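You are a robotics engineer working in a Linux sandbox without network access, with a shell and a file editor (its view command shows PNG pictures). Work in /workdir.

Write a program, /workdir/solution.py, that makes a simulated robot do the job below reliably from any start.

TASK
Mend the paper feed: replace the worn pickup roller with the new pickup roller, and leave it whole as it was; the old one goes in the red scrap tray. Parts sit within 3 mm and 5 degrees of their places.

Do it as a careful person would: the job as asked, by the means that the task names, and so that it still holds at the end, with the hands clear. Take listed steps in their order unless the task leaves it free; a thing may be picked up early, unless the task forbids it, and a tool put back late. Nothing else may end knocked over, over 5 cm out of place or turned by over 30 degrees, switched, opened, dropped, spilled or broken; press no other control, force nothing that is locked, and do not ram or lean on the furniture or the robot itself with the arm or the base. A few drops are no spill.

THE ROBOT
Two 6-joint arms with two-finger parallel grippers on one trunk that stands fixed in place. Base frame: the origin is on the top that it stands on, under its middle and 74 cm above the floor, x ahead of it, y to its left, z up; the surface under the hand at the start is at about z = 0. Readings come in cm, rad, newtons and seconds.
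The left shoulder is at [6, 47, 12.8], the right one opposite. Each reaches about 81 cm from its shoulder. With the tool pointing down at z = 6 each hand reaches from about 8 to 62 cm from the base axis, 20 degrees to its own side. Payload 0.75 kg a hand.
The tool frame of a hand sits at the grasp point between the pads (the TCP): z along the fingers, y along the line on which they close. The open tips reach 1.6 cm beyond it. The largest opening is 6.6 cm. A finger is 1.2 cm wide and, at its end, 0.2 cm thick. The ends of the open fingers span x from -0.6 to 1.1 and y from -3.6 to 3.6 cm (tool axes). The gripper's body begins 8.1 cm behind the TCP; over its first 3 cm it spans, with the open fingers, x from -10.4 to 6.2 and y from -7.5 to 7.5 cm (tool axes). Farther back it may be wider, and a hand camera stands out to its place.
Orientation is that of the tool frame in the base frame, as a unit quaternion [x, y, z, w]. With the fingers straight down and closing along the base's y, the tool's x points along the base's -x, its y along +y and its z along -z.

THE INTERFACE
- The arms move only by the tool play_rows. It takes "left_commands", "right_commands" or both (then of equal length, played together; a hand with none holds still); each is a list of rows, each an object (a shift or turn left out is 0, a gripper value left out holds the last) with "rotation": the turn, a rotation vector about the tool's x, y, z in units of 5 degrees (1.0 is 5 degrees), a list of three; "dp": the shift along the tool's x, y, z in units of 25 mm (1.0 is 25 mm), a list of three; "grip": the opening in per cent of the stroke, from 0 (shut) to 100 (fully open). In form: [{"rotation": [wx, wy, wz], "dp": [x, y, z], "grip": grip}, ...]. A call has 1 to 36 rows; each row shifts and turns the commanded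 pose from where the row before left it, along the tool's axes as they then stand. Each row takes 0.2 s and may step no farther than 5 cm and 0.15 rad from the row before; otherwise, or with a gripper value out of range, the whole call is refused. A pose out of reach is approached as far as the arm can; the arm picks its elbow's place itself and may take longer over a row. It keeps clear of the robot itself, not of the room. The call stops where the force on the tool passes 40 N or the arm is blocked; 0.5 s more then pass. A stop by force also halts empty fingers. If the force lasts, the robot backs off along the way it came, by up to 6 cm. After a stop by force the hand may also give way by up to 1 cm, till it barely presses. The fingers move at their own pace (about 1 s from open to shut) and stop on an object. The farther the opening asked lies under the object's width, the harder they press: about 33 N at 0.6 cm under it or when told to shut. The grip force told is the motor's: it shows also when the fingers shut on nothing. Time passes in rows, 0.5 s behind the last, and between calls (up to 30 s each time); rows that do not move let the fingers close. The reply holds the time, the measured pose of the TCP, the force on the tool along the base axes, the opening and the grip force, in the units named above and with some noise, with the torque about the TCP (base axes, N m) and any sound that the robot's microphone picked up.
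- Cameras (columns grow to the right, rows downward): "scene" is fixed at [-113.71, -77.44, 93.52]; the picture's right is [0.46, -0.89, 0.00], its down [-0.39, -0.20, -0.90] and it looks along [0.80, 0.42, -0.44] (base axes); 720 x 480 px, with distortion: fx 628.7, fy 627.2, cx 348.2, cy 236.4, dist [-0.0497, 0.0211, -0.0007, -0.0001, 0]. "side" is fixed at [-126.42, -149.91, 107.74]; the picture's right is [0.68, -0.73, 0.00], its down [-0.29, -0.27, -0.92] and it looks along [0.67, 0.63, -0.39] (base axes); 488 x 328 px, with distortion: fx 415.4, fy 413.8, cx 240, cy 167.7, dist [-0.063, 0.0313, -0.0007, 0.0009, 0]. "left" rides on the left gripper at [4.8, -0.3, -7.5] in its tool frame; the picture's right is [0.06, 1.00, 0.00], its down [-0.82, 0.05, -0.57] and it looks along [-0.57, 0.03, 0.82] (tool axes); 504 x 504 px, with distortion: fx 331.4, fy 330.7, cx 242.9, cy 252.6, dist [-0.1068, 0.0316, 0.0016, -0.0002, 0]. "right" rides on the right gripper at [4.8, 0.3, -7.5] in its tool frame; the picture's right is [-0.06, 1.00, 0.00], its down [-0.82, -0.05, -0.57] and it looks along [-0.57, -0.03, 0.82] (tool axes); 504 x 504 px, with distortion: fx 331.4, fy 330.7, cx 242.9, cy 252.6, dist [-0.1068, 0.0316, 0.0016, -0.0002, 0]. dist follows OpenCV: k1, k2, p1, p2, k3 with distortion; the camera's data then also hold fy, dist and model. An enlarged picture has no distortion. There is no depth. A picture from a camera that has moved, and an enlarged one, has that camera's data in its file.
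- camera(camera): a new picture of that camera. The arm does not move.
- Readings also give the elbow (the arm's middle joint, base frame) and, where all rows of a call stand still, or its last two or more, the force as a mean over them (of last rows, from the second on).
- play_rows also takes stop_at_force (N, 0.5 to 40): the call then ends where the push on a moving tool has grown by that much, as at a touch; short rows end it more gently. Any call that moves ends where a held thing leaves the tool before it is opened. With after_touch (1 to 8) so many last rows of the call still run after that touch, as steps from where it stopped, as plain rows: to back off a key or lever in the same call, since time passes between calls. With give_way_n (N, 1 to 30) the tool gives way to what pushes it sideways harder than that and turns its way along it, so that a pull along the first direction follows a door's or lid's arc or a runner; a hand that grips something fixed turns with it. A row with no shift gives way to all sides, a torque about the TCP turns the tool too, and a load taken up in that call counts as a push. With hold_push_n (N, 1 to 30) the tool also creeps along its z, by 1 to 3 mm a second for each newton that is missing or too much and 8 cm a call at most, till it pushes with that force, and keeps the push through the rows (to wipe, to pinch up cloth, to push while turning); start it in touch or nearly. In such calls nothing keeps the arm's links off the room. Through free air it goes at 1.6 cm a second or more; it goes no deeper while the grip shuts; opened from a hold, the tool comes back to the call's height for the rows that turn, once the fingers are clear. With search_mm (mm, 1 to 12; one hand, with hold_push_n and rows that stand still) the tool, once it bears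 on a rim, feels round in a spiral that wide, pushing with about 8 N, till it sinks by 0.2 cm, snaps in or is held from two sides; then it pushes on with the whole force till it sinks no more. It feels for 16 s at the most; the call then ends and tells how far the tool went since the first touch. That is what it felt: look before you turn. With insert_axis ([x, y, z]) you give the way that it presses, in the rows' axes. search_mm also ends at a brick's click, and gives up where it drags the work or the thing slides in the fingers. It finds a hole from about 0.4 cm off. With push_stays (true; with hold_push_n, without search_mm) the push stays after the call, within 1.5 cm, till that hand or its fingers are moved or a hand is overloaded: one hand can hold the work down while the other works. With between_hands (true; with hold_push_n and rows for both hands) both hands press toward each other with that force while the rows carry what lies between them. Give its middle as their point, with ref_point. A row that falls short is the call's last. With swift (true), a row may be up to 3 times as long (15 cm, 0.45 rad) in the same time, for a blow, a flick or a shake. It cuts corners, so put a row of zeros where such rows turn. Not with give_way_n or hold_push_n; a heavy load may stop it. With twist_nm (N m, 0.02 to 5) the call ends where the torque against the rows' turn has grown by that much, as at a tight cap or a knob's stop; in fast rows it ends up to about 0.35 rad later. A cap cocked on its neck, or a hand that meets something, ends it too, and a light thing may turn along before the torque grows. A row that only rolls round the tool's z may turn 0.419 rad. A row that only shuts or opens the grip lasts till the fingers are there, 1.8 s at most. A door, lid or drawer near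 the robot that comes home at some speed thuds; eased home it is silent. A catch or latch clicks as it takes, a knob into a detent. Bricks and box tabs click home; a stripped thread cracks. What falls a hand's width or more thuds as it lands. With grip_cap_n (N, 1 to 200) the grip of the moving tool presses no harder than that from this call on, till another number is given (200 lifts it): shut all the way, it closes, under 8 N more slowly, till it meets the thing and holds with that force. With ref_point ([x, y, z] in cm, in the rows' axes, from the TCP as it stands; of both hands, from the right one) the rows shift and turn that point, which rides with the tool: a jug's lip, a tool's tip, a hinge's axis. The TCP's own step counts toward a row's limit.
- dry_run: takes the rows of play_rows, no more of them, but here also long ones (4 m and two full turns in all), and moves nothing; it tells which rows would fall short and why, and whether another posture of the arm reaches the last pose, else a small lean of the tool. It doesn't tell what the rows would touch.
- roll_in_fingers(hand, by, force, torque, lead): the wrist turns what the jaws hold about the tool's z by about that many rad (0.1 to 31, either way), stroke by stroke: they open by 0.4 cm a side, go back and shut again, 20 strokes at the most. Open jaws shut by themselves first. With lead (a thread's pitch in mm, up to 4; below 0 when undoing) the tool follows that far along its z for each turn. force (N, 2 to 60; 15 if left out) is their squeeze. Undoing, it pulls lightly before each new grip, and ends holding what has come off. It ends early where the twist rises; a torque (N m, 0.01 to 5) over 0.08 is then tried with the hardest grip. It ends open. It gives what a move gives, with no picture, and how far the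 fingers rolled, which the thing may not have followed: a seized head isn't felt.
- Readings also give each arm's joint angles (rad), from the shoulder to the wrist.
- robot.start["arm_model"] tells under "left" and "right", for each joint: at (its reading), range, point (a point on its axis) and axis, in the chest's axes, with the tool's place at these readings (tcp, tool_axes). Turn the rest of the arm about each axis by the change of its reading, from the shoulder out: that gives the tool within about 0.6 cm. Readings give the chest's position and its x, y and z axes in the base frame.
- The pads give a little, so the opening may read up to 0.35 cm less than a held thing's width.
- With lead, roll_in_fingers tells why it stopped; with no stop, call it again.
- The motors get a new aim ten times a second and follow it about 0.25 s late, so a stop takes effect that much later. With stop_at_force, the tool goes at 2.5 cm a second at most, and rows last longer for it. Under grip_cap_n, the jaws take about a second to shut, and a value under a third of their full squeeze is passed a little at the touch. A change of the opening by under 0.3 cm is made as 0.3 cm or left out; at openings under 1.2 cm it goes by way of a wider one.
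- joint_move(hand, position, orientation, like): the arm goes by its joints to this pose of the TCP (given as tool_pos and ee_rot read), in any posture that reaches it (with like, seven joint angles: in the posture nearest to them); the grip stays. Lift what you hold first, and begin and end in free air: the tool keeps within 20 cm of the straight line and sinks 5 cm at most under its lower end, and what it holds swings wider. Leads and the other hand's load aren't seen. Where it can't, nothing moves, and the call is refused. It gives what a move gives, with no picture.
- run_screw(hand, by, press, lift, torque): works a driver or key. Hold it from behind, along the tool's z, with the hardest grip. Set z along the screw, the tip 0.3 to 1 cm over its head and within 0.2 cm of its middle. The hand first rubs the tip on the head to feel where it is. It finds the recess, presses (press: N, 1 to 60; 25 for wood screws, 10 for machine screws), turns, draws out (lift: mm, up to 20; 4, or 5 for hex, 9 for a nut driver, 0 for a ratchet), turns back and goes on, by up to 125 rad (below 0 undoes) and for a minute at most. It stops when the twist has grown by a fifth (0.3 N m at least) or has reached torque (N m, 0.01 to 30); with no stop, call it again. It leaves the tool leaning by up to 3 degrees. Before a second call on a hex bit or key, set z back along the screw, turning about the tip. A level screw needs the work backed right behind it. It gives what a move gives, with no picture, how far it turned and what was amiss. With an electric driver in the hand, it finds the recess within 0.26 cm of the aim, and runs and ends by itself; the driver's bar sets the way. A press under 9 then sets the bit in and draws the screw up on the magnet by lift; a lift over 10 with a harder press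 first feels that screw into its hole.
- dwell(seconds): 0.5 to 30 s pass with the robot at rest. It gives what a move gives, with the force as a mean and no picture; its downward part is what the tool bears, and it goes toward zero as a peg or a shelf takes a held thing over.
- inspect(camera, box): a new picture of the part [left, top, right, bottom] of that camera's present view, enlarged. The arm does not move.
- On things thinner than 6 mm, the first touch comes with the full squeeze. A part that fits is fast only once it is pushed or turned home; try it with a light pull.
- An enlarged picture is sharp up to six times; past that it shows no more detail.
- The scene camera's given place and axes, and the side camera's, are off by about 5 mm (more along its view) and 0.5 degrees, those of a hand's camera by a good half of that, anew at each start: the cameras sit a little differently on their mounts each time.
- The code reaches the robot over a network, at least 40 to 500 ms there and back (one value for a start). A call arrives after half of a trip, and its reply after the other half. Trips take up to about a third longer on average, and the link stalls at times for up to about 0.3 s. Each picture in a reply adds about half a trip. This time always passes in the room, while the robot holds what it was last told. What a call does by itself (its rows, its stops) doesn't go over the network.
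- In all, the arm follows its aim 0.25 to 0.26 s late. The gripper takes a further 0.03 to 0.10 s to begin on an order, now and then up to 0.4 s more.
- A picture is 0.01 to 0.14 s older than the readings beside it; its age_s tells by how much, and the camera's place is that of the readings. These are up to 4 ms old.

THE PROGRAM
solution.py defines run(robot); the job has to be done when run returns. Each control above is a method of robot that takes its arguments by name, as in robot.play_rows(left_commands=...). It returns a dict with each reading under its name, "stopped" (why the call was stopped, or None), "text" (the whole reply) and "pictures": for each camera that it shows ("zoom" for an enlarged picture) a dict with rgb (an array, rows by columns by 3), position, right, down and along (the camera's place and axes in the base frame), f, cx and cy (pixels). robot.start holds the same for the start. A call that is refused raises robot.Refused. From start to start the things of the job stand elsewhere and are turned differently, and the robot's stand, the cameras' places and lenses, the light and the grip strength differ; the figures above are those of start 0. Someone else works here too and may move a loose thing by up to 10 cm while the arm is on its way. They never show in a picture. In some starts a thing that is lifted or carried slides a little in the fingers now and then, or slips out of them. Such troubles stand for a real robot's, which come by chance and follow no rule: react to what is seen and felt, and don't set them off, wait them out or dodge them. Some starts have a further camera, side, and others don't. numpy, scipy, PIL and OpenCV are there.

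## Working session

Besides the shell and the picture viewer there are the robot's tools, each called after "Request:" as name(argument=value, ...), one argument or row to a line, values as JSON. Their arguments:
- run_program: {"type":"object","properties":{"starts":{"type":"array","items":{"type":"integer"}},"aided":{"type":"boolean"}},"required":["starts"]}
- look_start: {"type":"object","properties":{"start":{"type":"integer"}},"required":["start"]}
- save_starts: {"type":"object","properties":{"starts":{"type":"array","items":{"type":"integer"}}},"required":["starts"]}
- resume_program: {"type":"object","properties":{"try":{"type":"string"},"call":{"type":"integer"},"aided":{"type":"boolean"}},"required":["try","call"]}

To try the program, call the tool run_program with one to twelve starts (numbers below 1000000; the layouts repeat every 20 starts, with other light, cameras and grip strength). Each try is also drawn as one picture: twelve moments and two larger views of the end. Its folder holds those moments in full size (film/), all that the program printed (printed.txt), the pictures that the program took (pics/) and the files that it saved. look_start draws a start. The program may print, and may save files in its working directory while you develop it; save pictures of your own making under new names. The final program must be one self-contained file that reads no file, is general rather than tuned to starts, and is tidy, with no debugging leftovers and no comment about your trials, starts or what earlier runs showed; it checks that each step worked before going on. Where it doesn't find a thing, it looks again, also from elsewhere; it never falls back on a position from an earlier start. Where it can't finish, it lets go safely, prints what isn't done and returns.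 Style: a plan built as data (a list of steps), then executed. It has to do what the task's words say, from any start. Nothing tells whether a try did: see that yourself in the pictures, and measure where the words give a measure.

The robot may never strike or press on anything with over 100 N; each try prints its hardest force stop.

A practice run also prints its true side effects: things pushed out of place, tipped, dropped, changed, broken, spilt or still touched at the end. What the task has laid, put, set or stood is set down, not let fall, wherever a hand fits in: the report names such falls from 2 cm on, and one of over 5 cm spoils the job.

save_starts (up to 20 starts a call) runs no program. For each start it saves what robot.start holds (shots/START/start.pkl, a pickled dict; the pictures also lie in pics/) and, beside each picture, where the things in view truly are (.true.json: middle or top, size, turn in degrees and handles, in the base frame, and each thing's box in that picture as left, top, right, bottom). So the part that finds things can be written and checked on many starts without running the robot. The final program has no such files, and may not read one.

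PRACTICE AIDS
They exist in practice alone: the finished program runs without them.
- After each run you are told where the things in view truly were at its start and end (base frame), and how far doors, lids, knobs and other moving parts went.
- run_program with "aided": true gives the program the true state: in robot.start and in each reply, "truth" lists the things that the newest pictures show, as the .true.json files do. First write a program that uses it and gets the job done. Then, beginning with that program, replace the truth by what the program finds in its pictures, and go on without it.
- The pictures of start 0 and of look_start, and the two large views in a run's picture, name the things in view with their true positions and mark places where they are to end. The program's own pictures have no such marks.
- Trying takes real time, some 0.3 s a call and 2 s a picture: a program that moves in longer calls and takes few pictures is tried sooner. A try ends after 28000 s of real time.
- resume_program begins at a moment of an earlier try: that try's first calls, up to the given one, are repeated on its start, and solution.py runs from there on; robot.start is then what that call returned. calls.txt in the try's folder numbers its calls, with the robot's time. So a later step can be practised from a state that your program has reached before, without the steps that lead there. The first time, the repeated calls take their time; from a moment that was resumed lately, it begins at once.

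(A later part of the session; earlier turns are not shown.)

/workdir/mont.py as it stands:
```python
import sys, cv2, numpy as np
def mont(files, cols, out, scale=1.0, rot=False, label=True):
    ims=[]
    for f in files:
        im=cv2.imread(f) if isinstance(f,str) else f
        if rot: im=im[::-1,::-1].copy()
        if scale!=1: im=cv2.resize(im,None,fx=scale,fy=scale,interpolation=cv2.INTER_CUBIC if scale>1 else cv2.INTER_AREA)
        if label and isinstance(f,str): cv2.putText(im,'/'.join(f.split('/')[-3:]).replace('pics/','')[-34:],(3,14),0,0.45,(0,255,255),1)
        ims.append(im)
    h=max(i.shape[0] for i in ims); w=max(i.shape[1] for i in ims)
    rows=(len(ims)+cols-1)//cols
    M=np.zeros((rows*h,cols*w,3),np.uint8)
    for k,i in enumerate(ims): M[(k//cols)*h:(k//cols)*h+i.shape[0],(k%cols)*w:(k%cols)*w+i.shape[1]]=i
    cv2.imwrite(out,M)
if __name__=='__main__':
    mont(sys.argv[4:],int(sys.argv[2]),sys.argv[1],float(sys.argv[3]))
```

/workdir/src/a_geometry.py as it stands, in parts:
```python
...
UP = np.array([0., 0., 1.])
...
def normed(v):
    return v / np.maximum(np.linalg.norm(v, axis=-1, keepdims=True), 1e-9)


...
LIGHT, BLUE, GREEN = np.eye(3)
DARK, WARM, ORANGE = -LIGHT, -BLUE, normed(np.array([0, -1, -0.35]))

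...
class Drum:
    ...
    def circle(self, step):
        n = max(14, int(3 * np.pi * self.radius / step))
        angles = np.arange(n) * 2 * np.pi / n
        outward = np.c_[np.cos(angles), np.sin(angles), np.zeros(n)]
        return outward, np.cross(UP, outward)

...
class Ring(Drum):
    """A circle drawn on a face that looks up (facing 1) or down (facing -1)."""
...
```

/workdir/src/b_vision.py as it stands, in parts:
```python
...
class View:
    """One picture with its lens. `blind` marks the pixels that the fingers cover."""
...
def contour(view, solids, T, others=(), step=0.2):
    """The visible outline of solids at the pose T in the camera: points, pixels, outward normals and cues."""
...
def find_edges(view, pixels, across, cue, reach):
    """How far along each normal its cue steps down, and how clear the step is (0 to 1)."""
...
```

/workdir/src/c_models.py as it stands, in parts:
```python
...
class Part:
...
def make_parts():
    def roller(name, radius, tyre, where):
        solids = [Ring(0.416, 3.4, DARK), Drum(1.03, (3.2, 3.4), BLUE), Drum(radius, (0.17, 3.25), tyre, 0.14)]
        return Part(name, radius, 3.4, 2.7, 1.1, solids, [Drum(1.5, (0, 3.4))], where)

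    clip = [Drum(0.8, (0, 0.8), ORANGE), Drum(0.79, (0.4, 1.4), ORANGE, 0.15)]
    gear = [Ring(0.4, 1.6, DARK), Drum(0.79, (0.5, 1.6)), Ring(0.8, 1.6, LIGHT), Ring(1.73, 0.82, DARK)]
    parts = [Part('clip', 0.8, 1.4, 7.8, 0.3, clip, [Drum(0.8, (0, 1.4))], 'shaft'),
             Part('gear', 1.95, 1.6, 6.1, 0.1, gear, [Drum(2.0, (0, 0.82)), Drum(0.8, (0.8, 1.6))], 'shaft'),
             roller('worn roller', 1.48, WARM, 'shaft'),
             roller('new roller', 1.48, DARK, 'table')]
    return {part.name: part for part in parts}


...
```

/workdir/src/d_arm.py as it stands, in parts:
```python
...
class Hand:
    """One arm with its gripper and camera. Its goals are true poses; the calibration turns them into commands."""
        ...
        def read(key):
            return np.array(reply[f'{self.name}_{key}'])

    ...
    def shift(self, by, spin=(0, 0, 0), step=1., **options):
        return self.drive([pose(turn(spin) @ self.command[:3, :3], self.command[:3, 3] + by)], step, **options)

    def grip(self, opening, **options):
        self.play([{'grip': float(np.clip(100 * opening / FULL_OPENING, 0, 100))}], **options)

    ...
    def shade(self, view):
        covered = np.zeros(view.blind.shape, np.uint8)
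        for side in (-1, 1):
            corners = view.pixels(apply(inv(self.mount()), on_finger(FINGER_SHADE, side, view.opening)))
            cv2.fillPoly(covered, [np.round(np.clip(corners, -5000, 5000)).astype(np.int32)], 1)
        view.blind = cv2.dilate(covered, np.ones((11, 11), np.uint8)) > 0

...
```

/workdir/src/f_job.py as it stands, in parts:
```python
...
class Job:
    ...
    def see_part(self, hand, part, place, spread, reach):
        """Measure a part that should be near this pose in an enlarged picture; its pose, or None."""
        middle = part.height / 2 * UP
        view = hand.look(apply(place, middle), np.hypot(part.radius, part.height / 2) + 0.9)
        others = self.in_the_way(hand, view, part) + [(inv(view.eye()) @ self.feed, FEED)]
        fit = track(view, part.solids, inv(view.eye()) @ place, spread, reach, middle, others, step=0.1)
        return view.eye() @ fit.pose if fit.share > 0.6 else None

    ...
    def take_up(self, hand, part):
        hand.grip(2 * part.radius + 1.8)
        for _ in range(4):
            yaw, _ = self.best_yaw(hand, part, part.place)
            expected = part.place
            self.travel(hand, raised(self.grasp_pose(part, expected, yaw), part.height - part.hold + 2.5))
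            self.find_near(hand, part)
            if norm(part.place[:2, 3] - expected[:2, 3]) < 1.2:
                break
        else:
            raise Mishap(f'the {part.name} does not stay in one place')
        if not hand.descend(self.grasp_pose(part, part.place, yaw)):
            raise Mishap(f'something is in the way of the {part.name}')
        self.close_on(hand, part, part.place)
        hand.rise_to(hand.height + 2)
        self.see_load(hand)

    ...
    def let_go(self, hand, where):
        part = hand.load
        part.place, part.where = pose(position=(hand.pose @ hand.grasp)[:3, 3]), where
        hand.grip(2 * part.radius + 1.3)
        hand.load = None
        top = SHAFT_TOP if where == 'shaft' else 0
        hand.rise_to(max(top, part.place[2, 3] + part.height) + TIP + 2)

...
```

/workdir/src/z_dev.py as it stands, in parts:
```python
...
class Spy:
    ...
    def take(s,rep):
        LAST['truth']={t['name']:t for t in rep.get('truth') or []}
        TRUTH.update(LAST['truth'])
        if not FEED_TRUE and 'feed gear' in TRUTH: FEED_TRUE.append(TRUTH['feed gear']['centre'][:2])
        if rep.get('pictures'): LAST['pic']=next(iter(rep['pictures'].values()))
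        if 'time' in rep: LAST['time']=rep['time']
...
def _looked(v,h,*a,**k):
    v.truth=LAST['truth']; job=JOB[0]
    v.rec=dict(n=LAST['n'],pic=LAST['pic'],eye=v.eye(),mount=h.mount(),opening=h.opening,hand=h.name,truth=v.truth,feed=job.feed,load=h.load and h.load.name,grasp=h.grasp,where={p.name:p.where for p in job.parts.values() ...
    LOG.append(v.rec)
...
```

```bash
cd /workdir && ls runs/008_start0/pics/*zoom.png | tr '\n' ' '; cat runs/008_start0/calls.txt | sed -n 1,12p | cut -c1-200; P=runs/008_start0/pics; python3 mont.py v/a.png 3 1 $P/130_zoom.png $P/133_zoom.png $P/134_left.png
```

```text
runs/008_start0/pics/021_zoom.png runs/008_start0/pics/023_zoom.png runs/008_start0/pics/039_zoom.png runs/008_start0/pics/056_zoom.png runs/008_start0/pics/058_zoom.png runs/008_start0/pics/072_zoom.png runs/008_start0/pics/088_zoom.png runs/008_start0/pics/090_zoom.png runs/008_start0/pics/108_zoom.png runs/008_start0/pics/120_zoom.png runs/008_start0/pics/130_zoom.png runs/008_start0/pics/133_zoom.png 1 0.1 s camera
2 4.3 s play_rows
3 9.6 s play_rows
4 9.7 s camera
5 11.1 s play_rows
6 11.3 s camera
7 12.7 s play_rows
8 13.9 s play_rows
9 14.0 s camera
10 15.2 s play_rows
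11 16.0 s play_rows
12 16.9 s play_rows
```

View /workdir/v/a.png

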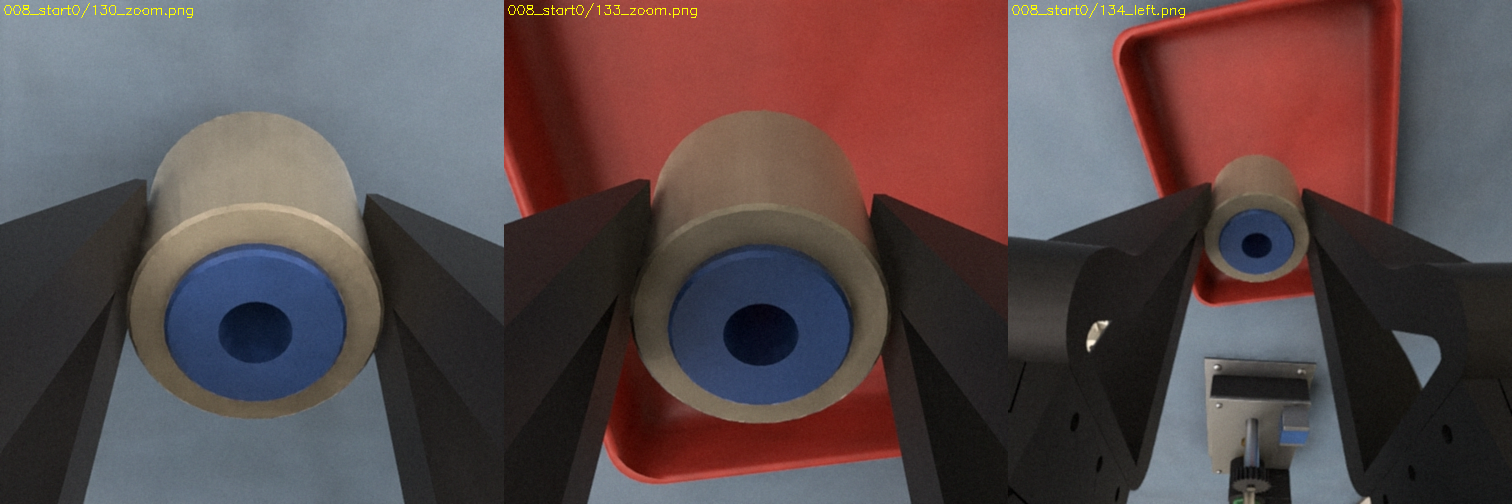

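```bash
cd /workdir && python3 - <<'EOF'
import re
def sub(f,a,b):
    s=open(f).read(); assert a in s,(f,a); open(f,'w').write(s.replace(a,b,1))
sub('src/a_geometry.py',"DARK, WARM, ORANGE = -LIGHT, -BLUE, normed(np.array([0, -1, -0.35]))","DARK, WARM = -LIGHT, -BLUE\nORANGE, BEIGE = normed(np.array([[0, -1, -0.35], [0, -0.5, 0.9]]))")
sub('src/c_models.py',"roller('worn roller', 1.48, WARM","roller('worn roller', 1.48, BEIGE")
sub('src/f_job.py',"""        hand.grip(2 * part.radius + 1.3)
""","""        for _ in range(4):
            if hand.force[2] > 6:
                hand.shift(0.25 * UP)
        hand.grip(2 * part.radius + 1.3)
""")
sub('src/z_dev.py',"if rep.get('pictures'): LAST['pic']=next(iter(rep['pictures'].values()))","if rep.get('pictures'): LAST['pic']=next(iter(rep['pictures'].values())); LAST['k']=LAST.get('k',-2)+1")
sub('src/z_dev.py',"v.rec=dict(n=LAST['n'],","v.rec=dict(n=LAST['n'],k=LAST['k'],")
EOF
cat > build.sh <<'EOF'
#!/bin/bash
cd /workdir/src
case $1 in
aided) cat a_geometry.py b_vision.py c_models.py d_arm.py f_job.py y_aided.py z_dev.py > ../solution.py;;
dev) cat a_geometry.py b_vision.py c_models.py d_arm.py e_find.py f_job.py g_run.py z_dev.py > ../solution.py;;
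final) cat a_geometry.py b_vision.py c_models.py d_arm.py e_find.py f_job.py g_run.py > ../solution.py;;
esac
cd ..; python3 -c "import solution"
EOF
chmod +x build.sh
cat > lab.py <<'EOF'
import pickle,glob,os,sys
for f in ('a_geometry','b_vision','c_models','d_arm','e_find'):
    if os.path.exists(f'/workdir/src/{f}.py'): exec(compile(open(f'/workdir/src/{f}.py').read(),f,'exec'))
from mont import mont
np.set_printoptions(suppress=True,linewidth=220,precision=3)
NAMES={'clip':'orange shaft clip','gear':'feed gear','worn roller':'worn pickup roller','new roller':'new pickup roller'}
class FakeHand:
    def __init__(s,M): s.M=M
    def mount(s): return s.M
def load(run):
    L=pickle.load(open(run+'/log.pkl','rb')); files=[f for f in sorted(glob.glob(run+'/pics/*.png'),key=lambda f:int(os.path.basename(f).split('_')[0])) if not os.path.basename(f).startswith('000')]
    for i,l in enumerate(L): l['file']=files[l.get('k',i+1)]; l['run']=run
    return L
def view_of(l):
    v=View(dict(l['pic'],rgb=cv2.imread(l['file'])[:,:,::-1].copy())); v.opening=l['opening']; v.eye=lambda s=None:l['eye']
    Hand.shade(FakeHand(l['mount']),v); return v
def draw(v,solids,T,others=(),step=0.1,im=None):
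    im=v.rgb[:,:,::-1].copy() if im is None else im
    P,uv,n,cue=contour(v,solids,T,others,step)
    if len(P):
        off,q=find_edges(v,uv,n,cue,3)
        for u,o,qq in zip(uv,off,q): cv2.circle(im,tuple((u*16).astype(int)),16,(0,255,255) if abs(o)<1.5 and qq>0 else (0,0,255),-1,cv2.LINE_AA,4)
    return im
EOF
cat > t12.py <<'EOF'
from lab import *
L=load('runs/008_start0'); P=make_parts(); out=[]
for l in L:
    for who,T,sh in l['fits']:
        if who in('gear','worn roller') and 'zoom' in l['file']: out.append(draw(view_of(l),P[who].solids,T))
mont(out[:6],3,'v/a.png')
EOF
python3 t12.py
```

```text
(no output)
```

View /workdir/v/a.png

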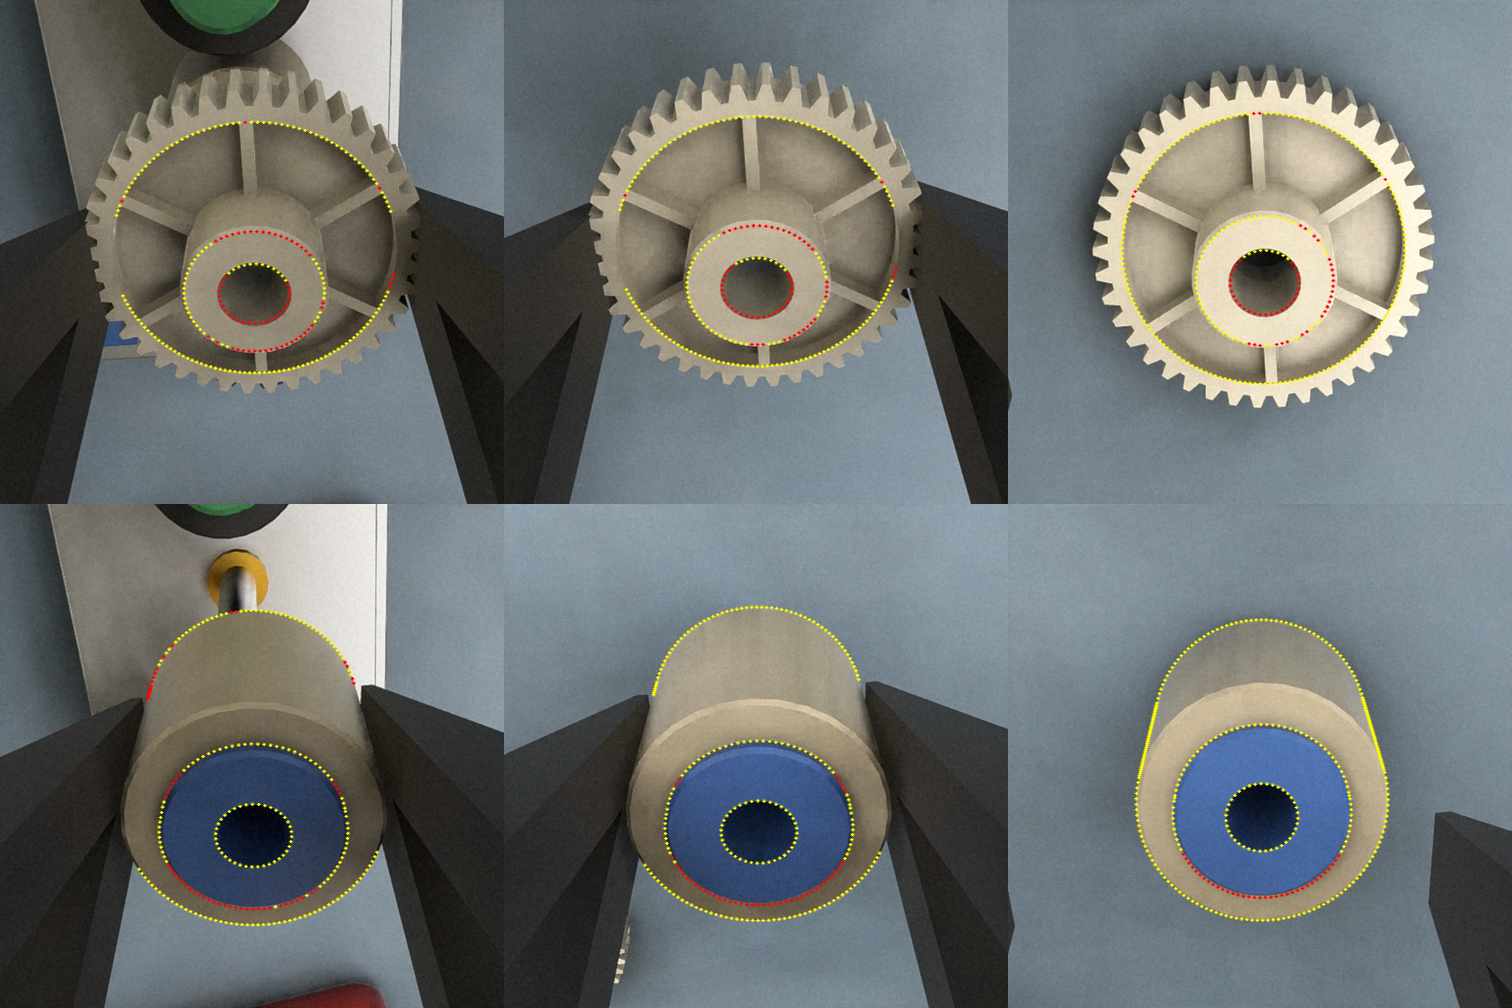

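```bash
cd /workdir && ./build.sh aided
```

```text
(no output)
```

Request:
run_program(
  starts=[0],
  aided=true,
)

```text
start 0: the program ran to its end; ended at 171 s after 146 calls; force stops 0; side effects: none; picture: runs/009_start0/film.png
truly, at the start (base frame, cm): brake roller middle [29.0, -12.6, 4.4], turned -90.0 degrees; new pickup roller middle [13.6, -7.1, 1.7], turned 142.0 degrees; feed gear middle [29.0, -9.4, 6.9], turned -90.0 degrees; green shaft clip middle [29.0, -12.5, 6.9], turned -90.0 degrees; orange shaft clip middle [29.0, -9.4, 8.5], turned -90.0 degrees; worn pickup roller middle [29.0, -9.4, 4.4], turned -90.0 degrees; red scrap tray top [28.7, 12.8, 0.4], turned -77.0 degrees; scrap tray middle [28.7, 12.8, 1.2], turned -77.0 degrees; leaflet middle [55.6, -18.9, 13.3], turned -98.0 degrees
truly, at the end (base frame, cm): brake roller middle [29.0, -12.6, 4.4], turned -90.0 degrees; new pickup roller middle [12.9, -12.4, 1.7], turned 158.0 degrees; feed gear middle [18.2, 0.2, 0.8], turned -90.0 degrees; green shaft clip middle [29.0, -12.5, 6.9], turned -90.0 degrees; orange shaft clip middle [18.5, -11.7, 0.7], turned -90.0 degrees; worn pickup roller middle [28.2, 12.9, 2.1], turned 90.0 degrees; red scrap tray top [28.8, 12.7, 0.4], turned -77.0 degrees; scrap tray middle [28.8, 12.7, 1.2], turned -77.0 degrees; leaflet middle [55.6, -18.9, 13.3], turned -98.0 degrees
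l n1 [-0.93 22.12  3.6 ] part [-0.85 22.43  0.63] lag [ 0.19 -0.29  0.56] F [0.4 0.6 1.5] w 2.88   
  #124 145.4 l n1 [-0.91 22.06  3.41] part [-0.82 22.37  0.44] lag [ 0.21 -0.35  0.57] F [ 0.9 -0.8  2.1] w 2.88   
  #125 146.3 l n1 [-0.9  22.06  3.31] part [-0.81 22.37  0.34] lag [ 0.22 -0.35  0.67] F [ 1.2 -1.3  3.4] w 2.88   
  #126 147.1 l n1 [-0.86 22.01  3.29] part [-0.77 22.31  0.32] lag [ 0.25 -0.4   0.85] F [-0.4  1.   9.5] w 2.88   
 -- let_go left
  #127 147.9 l n1 [-0.86 21.99  3.32] part [-0.77 22.29  0.35] lag [ 0.25 -0.42  0.63] F [ 1.3 -1.   7.1] w 2.88   
  #128 148.8 l n1 [-0.86 21.99  3.32] part [-0.77 22.29  0.35] lag [ 0.25 -0.42  0.38] F [ 1.6 -4.1  5.8] w 2.88   
  #129 150.6 l n1 [-0.86 21.99  3.34] part [-0.76 22.29  0.37] lag [ 0.25 -0.42  0.4 ] F [ 0.5  1.8 -0.7] w 4.28   
  - rise_to
  #130 152.7 l n7 [-1.27 22.62  7.19]  lag [-0.11  0.22 -0.61] F [ 0.2 -0.6 -4. ] w 4.28   
  #131 153.5 l n1 [-1.24 22.56  7.57]  lag [-0.08  0.16 -0.66] F [ 0.7 -0.2 -3. ] w 4.28   
  #132 fit worn roller share 0.96 moved [ 0.03 -0.    0.08] [ 0.04 -0.01 -0.  ] world [28.23 12.89  2.18] tilt 0.0 true [28.2, 12.9, 2.1] tilt 0 yaw 90.0
  #133 fit worn roller share 0.82 moved [0.03 0.06 0.12] [-0.07 -0.25  0.  ] world [28.25 12.96  2.3 ] tilt 0.3 true [28.2, 12.9, 2.1] tilt 0 yaw 90.0
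   found worn roller [28.72 12.69  0.6 ] guess [28.67 12.63  0.4 ]
======= fit the new roller
 -- travel left
  - rise_to
  #134 155.2 l n2 [-1.25 22.58  8.71]  lag [-0.08  0.18 -0.76] F [ 0.6  0.3 -3.7] w 4.28   
  #135 160.9 l n25 [-4.47 44.45 26.15]  lag [ 0.09 -0.21  0.14] F [ 3.6 -1.6  3. ] w 4.28   
 -- take_up right
  #136 161.9 r n1 [ -4.46 -25.48  26.05]  lag [ 0.03 -0.23  0.05] F [1.6 1.3 2.1] w 4.79   
 -- travel right
  #137 166.1 r n17 [-15.52   2.59   7.65]  lag [ 0.35 -0.23  0.08] F [-0.3 -3.3  0.5] w 4.79   
  #138 fit new roller share 0.80 moved [ 0.05  0.12 -0.03] [-0.01 -0.    0.  ] world [ 12.95 -12.28   1.67] tilt 0.0 true [12.9, -12.4, 1.7] tilt 0 yaw 158.0
  #139 fit new roller share 0.52 moved [-0.04  0.   -0.01] [-0.02  0.01  0.  ] world [ 12.91 -12.27   1.66] tilt 0.0 true [12.9, -12.4, 1.7] tilt 0 yaw 158.0
new roller not fitted; looking again
RECOVER {'name': 'new pickup roller', 'centre': [12.9, -12.4, 1.7], 'size': [2.9, 2.9, 3.4], 'yaw': 158.0, 'tilt': 0, 'foot_top_z': [0.0, 3.4]}
RECOVER {'name': 'new pickup roller', 'centre': [12.9, -12.4, 1.7], 'size': [2.9, 2.9, 3.4], 'yaw': 158.0, 'tilt': 0, 'foot_top_z': [0.0, 3.4]}
cpu 6.308236588
```

```bash
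cd /workdir && cat > t12.py <<'EOF'
from lab import *
L=load('runs/009_start0'); P=make_parts(); out=[]
for l in L:
    for who,T,sh in l['fits']:
        if who in('new roller',): out+=[view_of(l).rgb[:,:,::-1].copy(),draw(view_of(l),P[who].solids,T)]
mont([out[0]]+out[2:4],3,'v/a.png')
EOF
python3 t12.py
```

```text
(no output)
```

View /workdir/v/a.png

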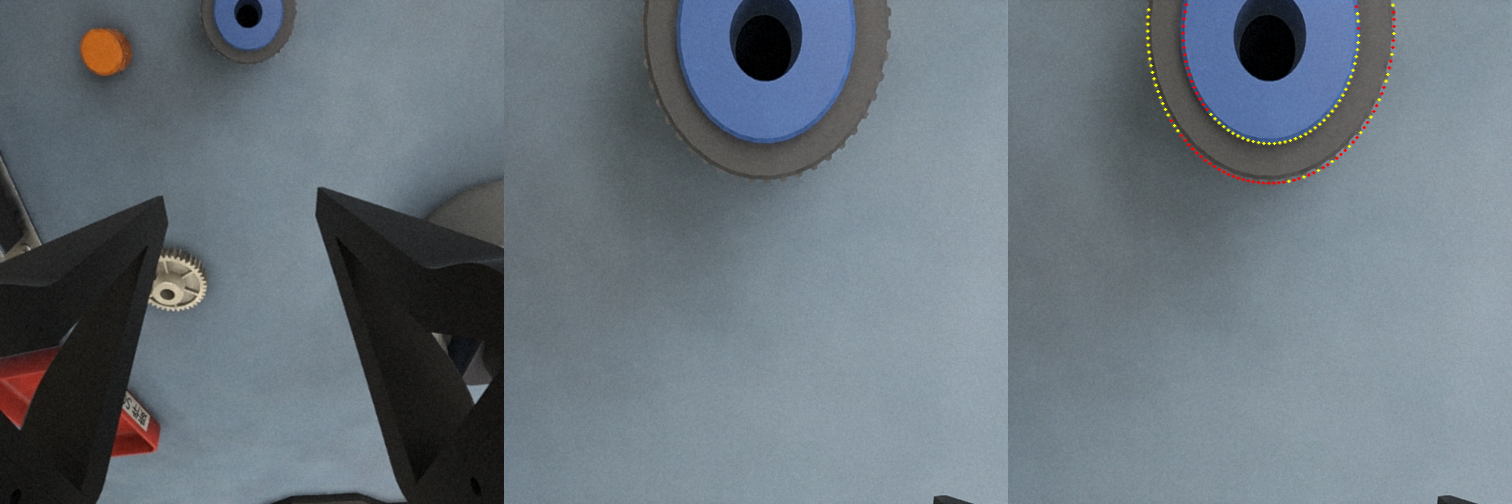

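```bash
cd /workdir && cat > sub.py <<'EOF'
def sub(f,a,b):
    f='/workdir/src/'+f; s=open(f).read(); assert s.count(a)==1,(f,a,s.count(a)); open(f,'w').write(s.replace(a,b,1))
EOF
python3 - <<'EOF'
from sub import sub
sub('a_geometry.py',"ORANGE, BEIGE = normed(np.array([[0, -1, -0.35], [0, -0.5, 0.9]]))","ORANGE, BEIGE, SLATE = normed(np.array([[0, -1, -0.35], [0, -0.5, 0.9], [-1, -0.7, 0]]))")
sub('c_models.py',"roller('new roller', 1.48, DARK","roller('new roller', 1.46, SLATE")
sub('c_models.py',"Drum(1.03, (3.2, 3.4), BLUE)","Drum(1.04, (3.1, 3.4), BLUE, 0.06)")
sub('c_models.py',"Ring(0.4, 1.6, DARK), Drum(0.79, (0.5, 1.6)), Ring(0.8, 1.6, LIGHT)","Ring(0.416, 1.6, DARK), Drum(0.77, (0.5, 1.6)), Ring(0.79, 1.6, LIGHT)")
sub('f_job.py',"fit.pose if fit.share > 0.6 else None","fit.pose if fit.share > 0.3 else None")
EOF
./build.sh aided
```

```text
(no output)
```

Request:
run_program(
  starts=[0,1,3],
  aided=true,
)

```text
start 0: the program ran to its end; ended at 229 s after 210 calls; force stops 0; side effects: none; picture: runs/010_start0/film.png
truly, at the start (base frame, cm): brake roller middle [29.0, -12.6, 4.4], turned -90.0 degrees; new pickup roller middle [13.6, -7.1, 1.7], turned 142.0 degrees; feed gear middle [29.0, -9.4, 6.9], turned -90.0 degrees; green shaft clip middle [29.0, -12.5, 6.9], turned -90.0 degrees; orange shaft clip middle [29.0, -9.4, 8.5], turned -90.0 degrees; worn pickup roller middle [29.0, -9.4, 4.4], turned -90.0 degrees; red scrap tray top [28.7, 12.8, 0.4], turned -77.0 degrees; scrap tray middle [28.7, 12.8, 1.2], turned -77.0 degrees; leaflet middle [55.6, -18.9, 13.3], turned -98.0 degrees
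truly, at the end (base frame, cm): brake roller middle [29.0, -12.6, 4.4], turned -90.0 degrees; new pickup roller middle [29.0, -9.4, 4.4], turned 143.0 degrees; feed gear middle [18.4, 10.2, 0.8], turned -75.0 degrees; green shaft clip middle [29.0, -12.5, 6.9], turned -90.0 degrees; orange shaft clip middle [18.5, -11.7, 0.7], turned -90.0 degrees; worn pickup roller middle [28.3, 13.1, 2.1], turned 79.0 degrees; red scrap tray top [28.8, 12.8, 0.4], turned -77.0 degrees; scrap tray middle [28.8, 12.8, 1.2], turned -77.0 degrees; leaflet middle [55.6, -18.9, 13.3], turned -98.0 degrees
0.28 5.66] part [0.01 0.04 2.81] lag [0.11 0.18 0.65] F [-0.4 -1.2  7.6] w 2.77   
  #186 208.7 r n1 [0.01 0.28 5.66] part [0.01 0.04 2.81] lag [0.11 0.18 0.9 ] F [-0.3 -0.9 13.8] w 2.77   
  #187 209.6 r n1 [0.01 0.28 5.66] part [0.02 0.05 2.81] lag [0.11 0.18 1.15] F [-1.8 -2.1 15.7] w 2.77   
  #188 210.4 r n1 [-0.    0.29  5.65] part [0.02 0.06 2.8 ] lag [0.1  0.18 1.39] F [-3.2 -2.8 19.6] w 2.77   
  #189 211.2 r n1 [-0.    0.3   5.64] part [0.02 0.08 2.79] lag [0.1  0.19 1.63] F [-2.8 -4.  21.9] w 2.77   
  #190 212.1 r n1 [-0.    0.3   5.64] part [0.02 0.08 2.79] lag [0.1  0.19 1.88] F [-4.6 -7.3 24.7] w 2.77   
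 -- let_go right
  #191 212.9 r n1 [-0.    0.3   5.64] part [0.02 0.08 2.79] lag [0.1  0.19 1.63] F [-4.3 -8.3 21.4] w 2.77   
  #192 213.8 r n1 [-0.    0.3   5.64] part [0.02 0.08 2.79] lag [0.1  0.19 1.38] F [-4.7 -7.7 18.2] w 2.77   
  #193 214.6 r n1 [-0.    0.29  5.64] part [0.02 0.08 2.79] lag [0.1  0.19 1.13] F [-5.6 -8.  14.9] w 2.77   
  #194 215.4 r n1 [-0.    0.3   5.64] part [0.01 0.08 2.79] lag [0.1  0.19 0.88] F [-4.5 -8.2 10.7] w 2.77   
  #195 216.5 r n1 [-0.08  0.19  5.  ] part [-0.09 -0.06  2.15] lag [0.02 0.08 0.24] F [-2.3 -1.7  1.4] w 4.19   
  - rise_to
  #196 219.5 r n12 [-0.07 -0.08 11.83]  lag [-0.02 -0.15 -0.93] F [-0.4  1.  -3.4] w 4.19   
  #197 220.3 r n1 [-0.06 -0.06 12.32]  lag [-0.01 -0.13 -0.94] F [-0.5  0.9 -3.8] w 4.19   
  #198 fit feed share 0.93 moved [-0.    0.02  0.01] [ 0.02 -0.02  0.02] 
     chi 0.2 True
  #199 fit new roller share 0.75 moved [-0.   -0.07  0.29] [-0.4  -0.03  0.  ] world [29.   -9.46  4.69] tilt 0.4 true [29.0, -9.4, 4.4] tilt 0 yaw 143.0
======= put the gear back
 -- take_up right
  #200 222.1 r n1 [-0.03 -0.09 12.39]  lag [ 0.02 -0.15 -0.86] F [ 1.5  0.8 -3. ] w 5.69   
 -- travel right
  #201 224.6 r n9 [-10.1    9.85   6.28]  lag [ 0.3  -0.04  0.42] F [-0.4 -3.1  1.9] w 5.69   
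  #202 fit gear share 0.99 moved [ 0.11 -1.17  0.01] [-0.   -0.01 -0.  ] world [18.41  7.33  0.81] tilt 0.0 true [18.3, 8.5, 0.8] tilt 0 yaw -75.0
  #203 fit gear share 0.12 moved [-0.11  0.02  0.04] [ 0.01 -0.01 -0.  ] world [18.3   7.35  0.84] tilt 0.0 true [18.4, 10.2, 0.8] tilt 0 yaw -75.0
gear not fitted; looking again
RECOVER {'name': 'feed gear', 'centre': [18.4, 10.2, 0.8], 'size': [3.9, 3.9, 1.6], 'yaw': -75.0, 'tilt': 0, 'foot_top_z': [0.0, 1.6]}
RECOVER {'name': 'feed gear', 'centre': [18.4, 10.2, 0.8], 'size': [3.9, 3.9, 1.6], 'yaw': -75.0, 'tilt': 0, 'foot_top_z': [0.0, 1.6]}
cpu 8.547906279

start 1: the program ran to its end; ended at 343 s after 270 calls; force stops 0; side effects: none; picture: runs/010_start1/film.png
truly, at the start (base frame, cm): brake roller middle [34.0, 2.4, 4.4], turned -90.0 degrees; new pickup roller middle [25.2, -2.1, 1.7], turned 131.0 degrees; feed gear middle [34.0, 5.6, 6.9], turned -90.0 degrees; green shaft clip middle [34.0, 2.4, 6.9], turned -90.0 degrees; orange shaft clip middle [34.0, 5.6, 8.5], turned -90.0 degrees; worn pickup roller middle [34.0, 5.6, 4.4], turned -90.0 degrees; red scrap tray top [30.3, 27.2, 0.4], turned -63.0 degrees; scrap tray middle [30.3, 27.2, 1.2], turned -63.0 degrees; leaflet middle [58.4, 13.3, 13.3], turned -78.0 degrees
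truly, at the end (base frame, cm): brake roller middle [34.0, 2.4, 4.4], turned -90.0 degrees; new pickup roller middle [34.0, 5.6, 4.4], turned 131.0 degrees; feed gear middle [34.0, 5.6, 6.9], turned -89.0 degrees; green shaft clip middle [34.0, 2.4, 6.9], turned -90.0 degrees; orange shaft clip middle [34.0, 5.6, 8.5], turned -90.0 degrees; worn pickup roller middle [31.4, 27.0, 2.1], turned -90.0 degrees; red scrap tray top [30.4, 27.2, 0.4], turned -63.0 degrees; scrap tray middle [30.4, 27.2, 1.2], turned -63.0 degrees; leaflet middle [58.4, 13.3, 13.3], turned -78.0 degrees
4] F [ 1.4 -2.   2.4] w 1.48   
  #250 316.3 l n1 [-0.08 -0.13 10.19] part [-0.02  0.04  8.44] lag [-0.19 -0.18  0.56] F [ 1.2 -2.   2.8] w 1.48   
  #251 317.5 l n1 [-0.06 -0.1  10.01] part [0.01 0.07 8.26] lag [-0.17 -0.15  0.58] F [ 0.9 -1.3  2.5] w 1.48   
  #252 318.6 l n1 [-0.08 -0.13  9.91] part [-0.02  0.04  8.15] lag [-0.19 -0.18  0.68] F [ 1.4 -1.3  3.8] w 1.48   
  #253 319.7 l n1 [-0.06 -0.11  9.75] part [0.01 0.05 7.99] lag [-0.17 -0.16  0.72] F [ 0.3 -1.   2.1] w 1.48   
  - press
  - press
  #254 320.8 l n1 [-0.05 -0.15  9.7 ] part [0.02 0.01 7.94] lag [-0.16 -0.2   0.92] F [-0.4  2.2  7.2] w 1.48   
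  #255 322.0 l n1 [-0.04 -0.16  9.68] part [ 0.02 -0.    7.93] lag [-0.16 -0.21  1.16] F [-0.4 -1.2 14.4] w 1.48   
  #256 323.1 l n1 [-0.06 -0.17  9.67] part [ 0.01 -0.02  7.92] lag [-0.17 -0.22  1.4 ] F [-1.2  1.2 16. ] w 1.48   
  #257 324.2 l n1 [-0.07 -0.17  9.67] part [ 0.   -0.02  7.91] lag [-0.18 -0.22  1.65] F [-2.7  2.2 18.6] w 1.48   
  #258 325.3 l n1 [-0.07 -0.17  9.65] part [ 0.01 -0.03  7.9 ] lag [-0.18 -0.22  1.89] F [-2.8  3.8 20.2] w 1.48   
  #259 326.4 l n1 [-0.07 -0.14  9.53] part [0.01 0.01 7.78] lag [-0.18 -0.19  2.02] F [-4.4  5.3 21.5] w 1.48   
  #260 327.5 l n1 [-0.07 -0.19  9.44] part [ 0.01 -0.05  7.68] lag [-0.18 -0.24  2.18] F [-3.9  5.2 22.6] w 1.52   
 -- let_go left
  #261 328.6 l n1 [-0.07 -0.19  9.43] part [ 0.01 -0.05  7.67] lag [-0.18 -0.24  1.92] F [-5.5  8.7 18.6] w 1.48   
  #262 329.8 l n1 [-0.08 -0.2   9.44] part [ 0.   -0.06  7.68] lag [-0.19 -0.25  1.68] F [-3.2  4.8 15.6] w 1.48   
  #263 330.9 l n1 [-0.07 -0.19  9.44] part [ 0.   -0.05  7.68] lag [-0.19 -0.24  1.43] F [-4.9  6.1 12.5] w 1.48   
  #264 332.1 l n1 [-0.07 -0.2   9.43] part [ 0.   -0.05  7.68] lag [-0.18 -0.25  1.17] F [-5.7  7.1  8.6] w 1.48   
  #265 333.4 l n1 [-0.09 -0.16  8.81] part [-0.03  0.    7.06] lag [-0.21 -0.21  0.53] F [ 0.5 -2.2  1.9] w 2.89   
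  - rise_to
  #266 335.7 l n7 [-0.25  0.04 11.78]  lag [-0.35 -0.02 -1.31] F [ 0.7 -0.8 -2.8] w 2.89   
  #267 337.0 l n2 [-0.23 -0.07 12.84]  lag [-0.33 -0.13 -1.27] F [ 1.7 -1.5 -3.3] w 2.89   
  #268 fit feed share 0.97 moved [ 0.02 -0.01  0.02] [ 0.07 -0.03  0.04] 
     chi 0.6 True
  #269 fit clip share 0.84 moved [ 0.01  0.01 -0.01] [ 0.01 -0.18 -0.  ] world [34.01  5.61  8.49] tilt 0.2 true [34.0, 5.6, 8.5] tilt 0 yaw -90.0
======= take the hands away
 -- travel left
  #270 342.8 l n17 [-7.88 29.27 25.94]  lag [-0.11 -0.19 -0.06] F [ 4.1 -2.   3. ] w 2.89   
cpu 9.153486565

start 3: the program ran to its end; ended at 359 s after 358 calls; force stops 0; side effects: none; picture: runs/010_start3/film.png
truly, at the start (base frame, cm): brake roller middle [24.0, -7.6, 4.4], turned -90.0 degrees; new pickup roller middle [24.2, 7.2, 1.7], turned 108.0 degrees; feed gear middle [24.0, -4.4, 6.9], turned -90.0 degrees; green shaft clip middle [24.0, -7.6, 6.9], turned -90.0 degrees; orange shaft clip middle [24.0, -4.4, 8.5], turned -90.0 degrees; worn pickup roller middle [24.0, -4.4, 4.4], turned -90.0 degrees; red scrap tray top [12.9, 17.5, 0.4], turned -123.0 degrees; leaflet middle [43.3, 1.7, 13.3], turned -89.0 degrees; scrap tray middle [12.9, 17.5, 1.2], turned -123.0 degrees
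truly, at the end (base frame, cm): brake roller middle [24.0, -7.6, 4.4], turned -90.0 degrees; new pickup roller middle [24.0, -4.4, 4.4], turned 105.0 degrees; feed gear middle [24.0, -4.4, 6.9], turned -90.0 degrees; green shaft clip middle [24.0, -7.6, 6.9], turned -90.0 degrees; orange shaft clip middle [24.0, -4.4, 8.6], turned -91.0 degrees; worn pickup roller middle [11.8, 17.3, 2.1], turned -171.0 degrees; red scrap tray top [12.9, 17.5, 0.4], turned -122.0 degrees; scrap tray middle [12.9, 17.5, 1.2], turned -122.0 degrees; leaflet middle [43.3, 1.7, 13.3], turned -89.0 degrees; ream of copy paper middle [55.8, -57.3, 7.5], turned 2.0 degrees
.4 r n1 [-0.04  0.28 10.32] part [-0.05  0.07  8.57] lag [-0.09 -0.02  0.55] F [-0.8 -1.7  3.6] w 1.51   
  #338 340.1 r n1 [ 0.01  0.23 10.13] part [-0.    0.02  8.37] lag [-0.04 -0.07  0.55] F [0.6 0.2 1.8] w 1.51   
  #339 340.9 r n1 [0.02 0.24 9.86] part [0.   0.03 8.11] lag [-0.03 -0.06  0.49] F [-1.2 -2.   2.6] w 1.51   
  #340 341.7 r n1 [0.03 0.25 9.67] part [0.02 0.03 7.91] lag [-0.02 -0.06  0.49] F [0.  0.6 5.7] w 1.51   
  - press
  - press
  #341 342.4 r n1 [0.03 0.25 9.67] part [0.02 0.03 7.91] lag [-0.02 -0.06  0.74] F [-2.8 -4.3  9. ] w 1.51   
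  #342 343.2 r n1 [0.03 0.25 9.65] part [0.02 0.04 7.89] lag [-0.02 -0.06  0.97] F [-0.9 -1.5 14.1] w 1.51   
  #343 344.0 r n1 [0.04 0.25 9.58] part [0.03 0.04 7.82] lag [-0.01 -0.06  1.15] F [-0.9 -1.6 15.9] w 1.54   
  #344 344.8 r n1 [0.04 0.27 9.5 ] part [0.03 0.08 7.75] lag [-0.01 -0.03  1.32] F [-0.4 -1.8 17. ] w 1.51   
  #345 345.5 r n1 [0.02 0.31 9.43] part [0.01 0.12 7.67] lag [-0.03 -0.    1.49] F [-1.7 -3.9 16.3] w 1.51   
  #346 346.3 r n1 [0.02 0.32 9.4 ] part [0.01 0.13 7.64] lag [-0.03  0.01  1.71] F [-2.  -5.2 20.2] w 1.51   
  #347 347.1 r n1 [0.02 0.32 9.39] part [0.02 0.14 7.63] lag [-0.03  0.01  1.95] F [-3.8 -6.3 23.7] w 1.51   
  #348 347.8 r n1 [0.02 0.32 9.4 ] part [0.02 0.14 7.64] lag [-0.03  0.01  2.2 ] F [-2.8 -7.1 26.7] w 1.51   
 -- let_go right
  #349 348.6 r n1 [0.02 0.32 9.4 ] part [0.02 0.15 7.64] lag [-0.03  0.01  1.95] F [-4.6 -8.1 23.5] w 1.51   
  #350 349.4 r n1 [0.01 0.32 9.4 ] part [0.02 0.15 7.64] lag [-0.03  0.01  1.7 ] F [ -5.1 -10.8  16.6] w 1.51   
  #351 350.1 r n1 [0.02 0.33 9.4 ] part [0.02 0.15 7.64] lag [-0.03  0.02  1.45] F [-4.1 -9.2 15.3] w 1.51   
  #352 350.9 r n1 [0.01 0.33 9.4 ] part [0.01 0.15 7.64] lag [-0.03  0.02  1.2 ] F [-3.8 -9.1 13.7] w 1.51   
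  #353 351.8 r n1 [0.65 0.3  9.41] part [0.66 0.12 7.65] lag [ 0.6  -0.    1.21] F [ 0.3 -4.5 10.1] w 2.86   
  - rise_to
  #354 353.6 r n6 [-0.    0.01 11.28]  lag [-0.06 -0.28 -0.99] F [ 1.9  0.6 -4.4] w 2.89   
  #355 354.8 r n3 [-0.03 -0.01 12.69]  lag [-0.09 -0.3  -1.06] F [ 1.2  2.  -4.3] w 2.89   
  #356 fit feed share 0.98 moved [-0.03  0.03 -0.01] [ 0.03  0.   -0.05] 
     chi 1.5 True
  #357 fit clip share 0.99 moved [-0.    0.02  0.16] [ 0.2  -0.01  0.  ] world [24.   -4.38  8.66] tilt 0.2 true [24.0, -4.4, 8.6] tilt 0 yaw -91.0
======= take the hands away
 -- travel right
  #358 359.4 r n17 [  0.12 -30.54  26.1 ]  lag [0.12 0.02 0.1 ] F [2.9 2.9 2. ] w 2.89   
cpu 22.042111678999998
```

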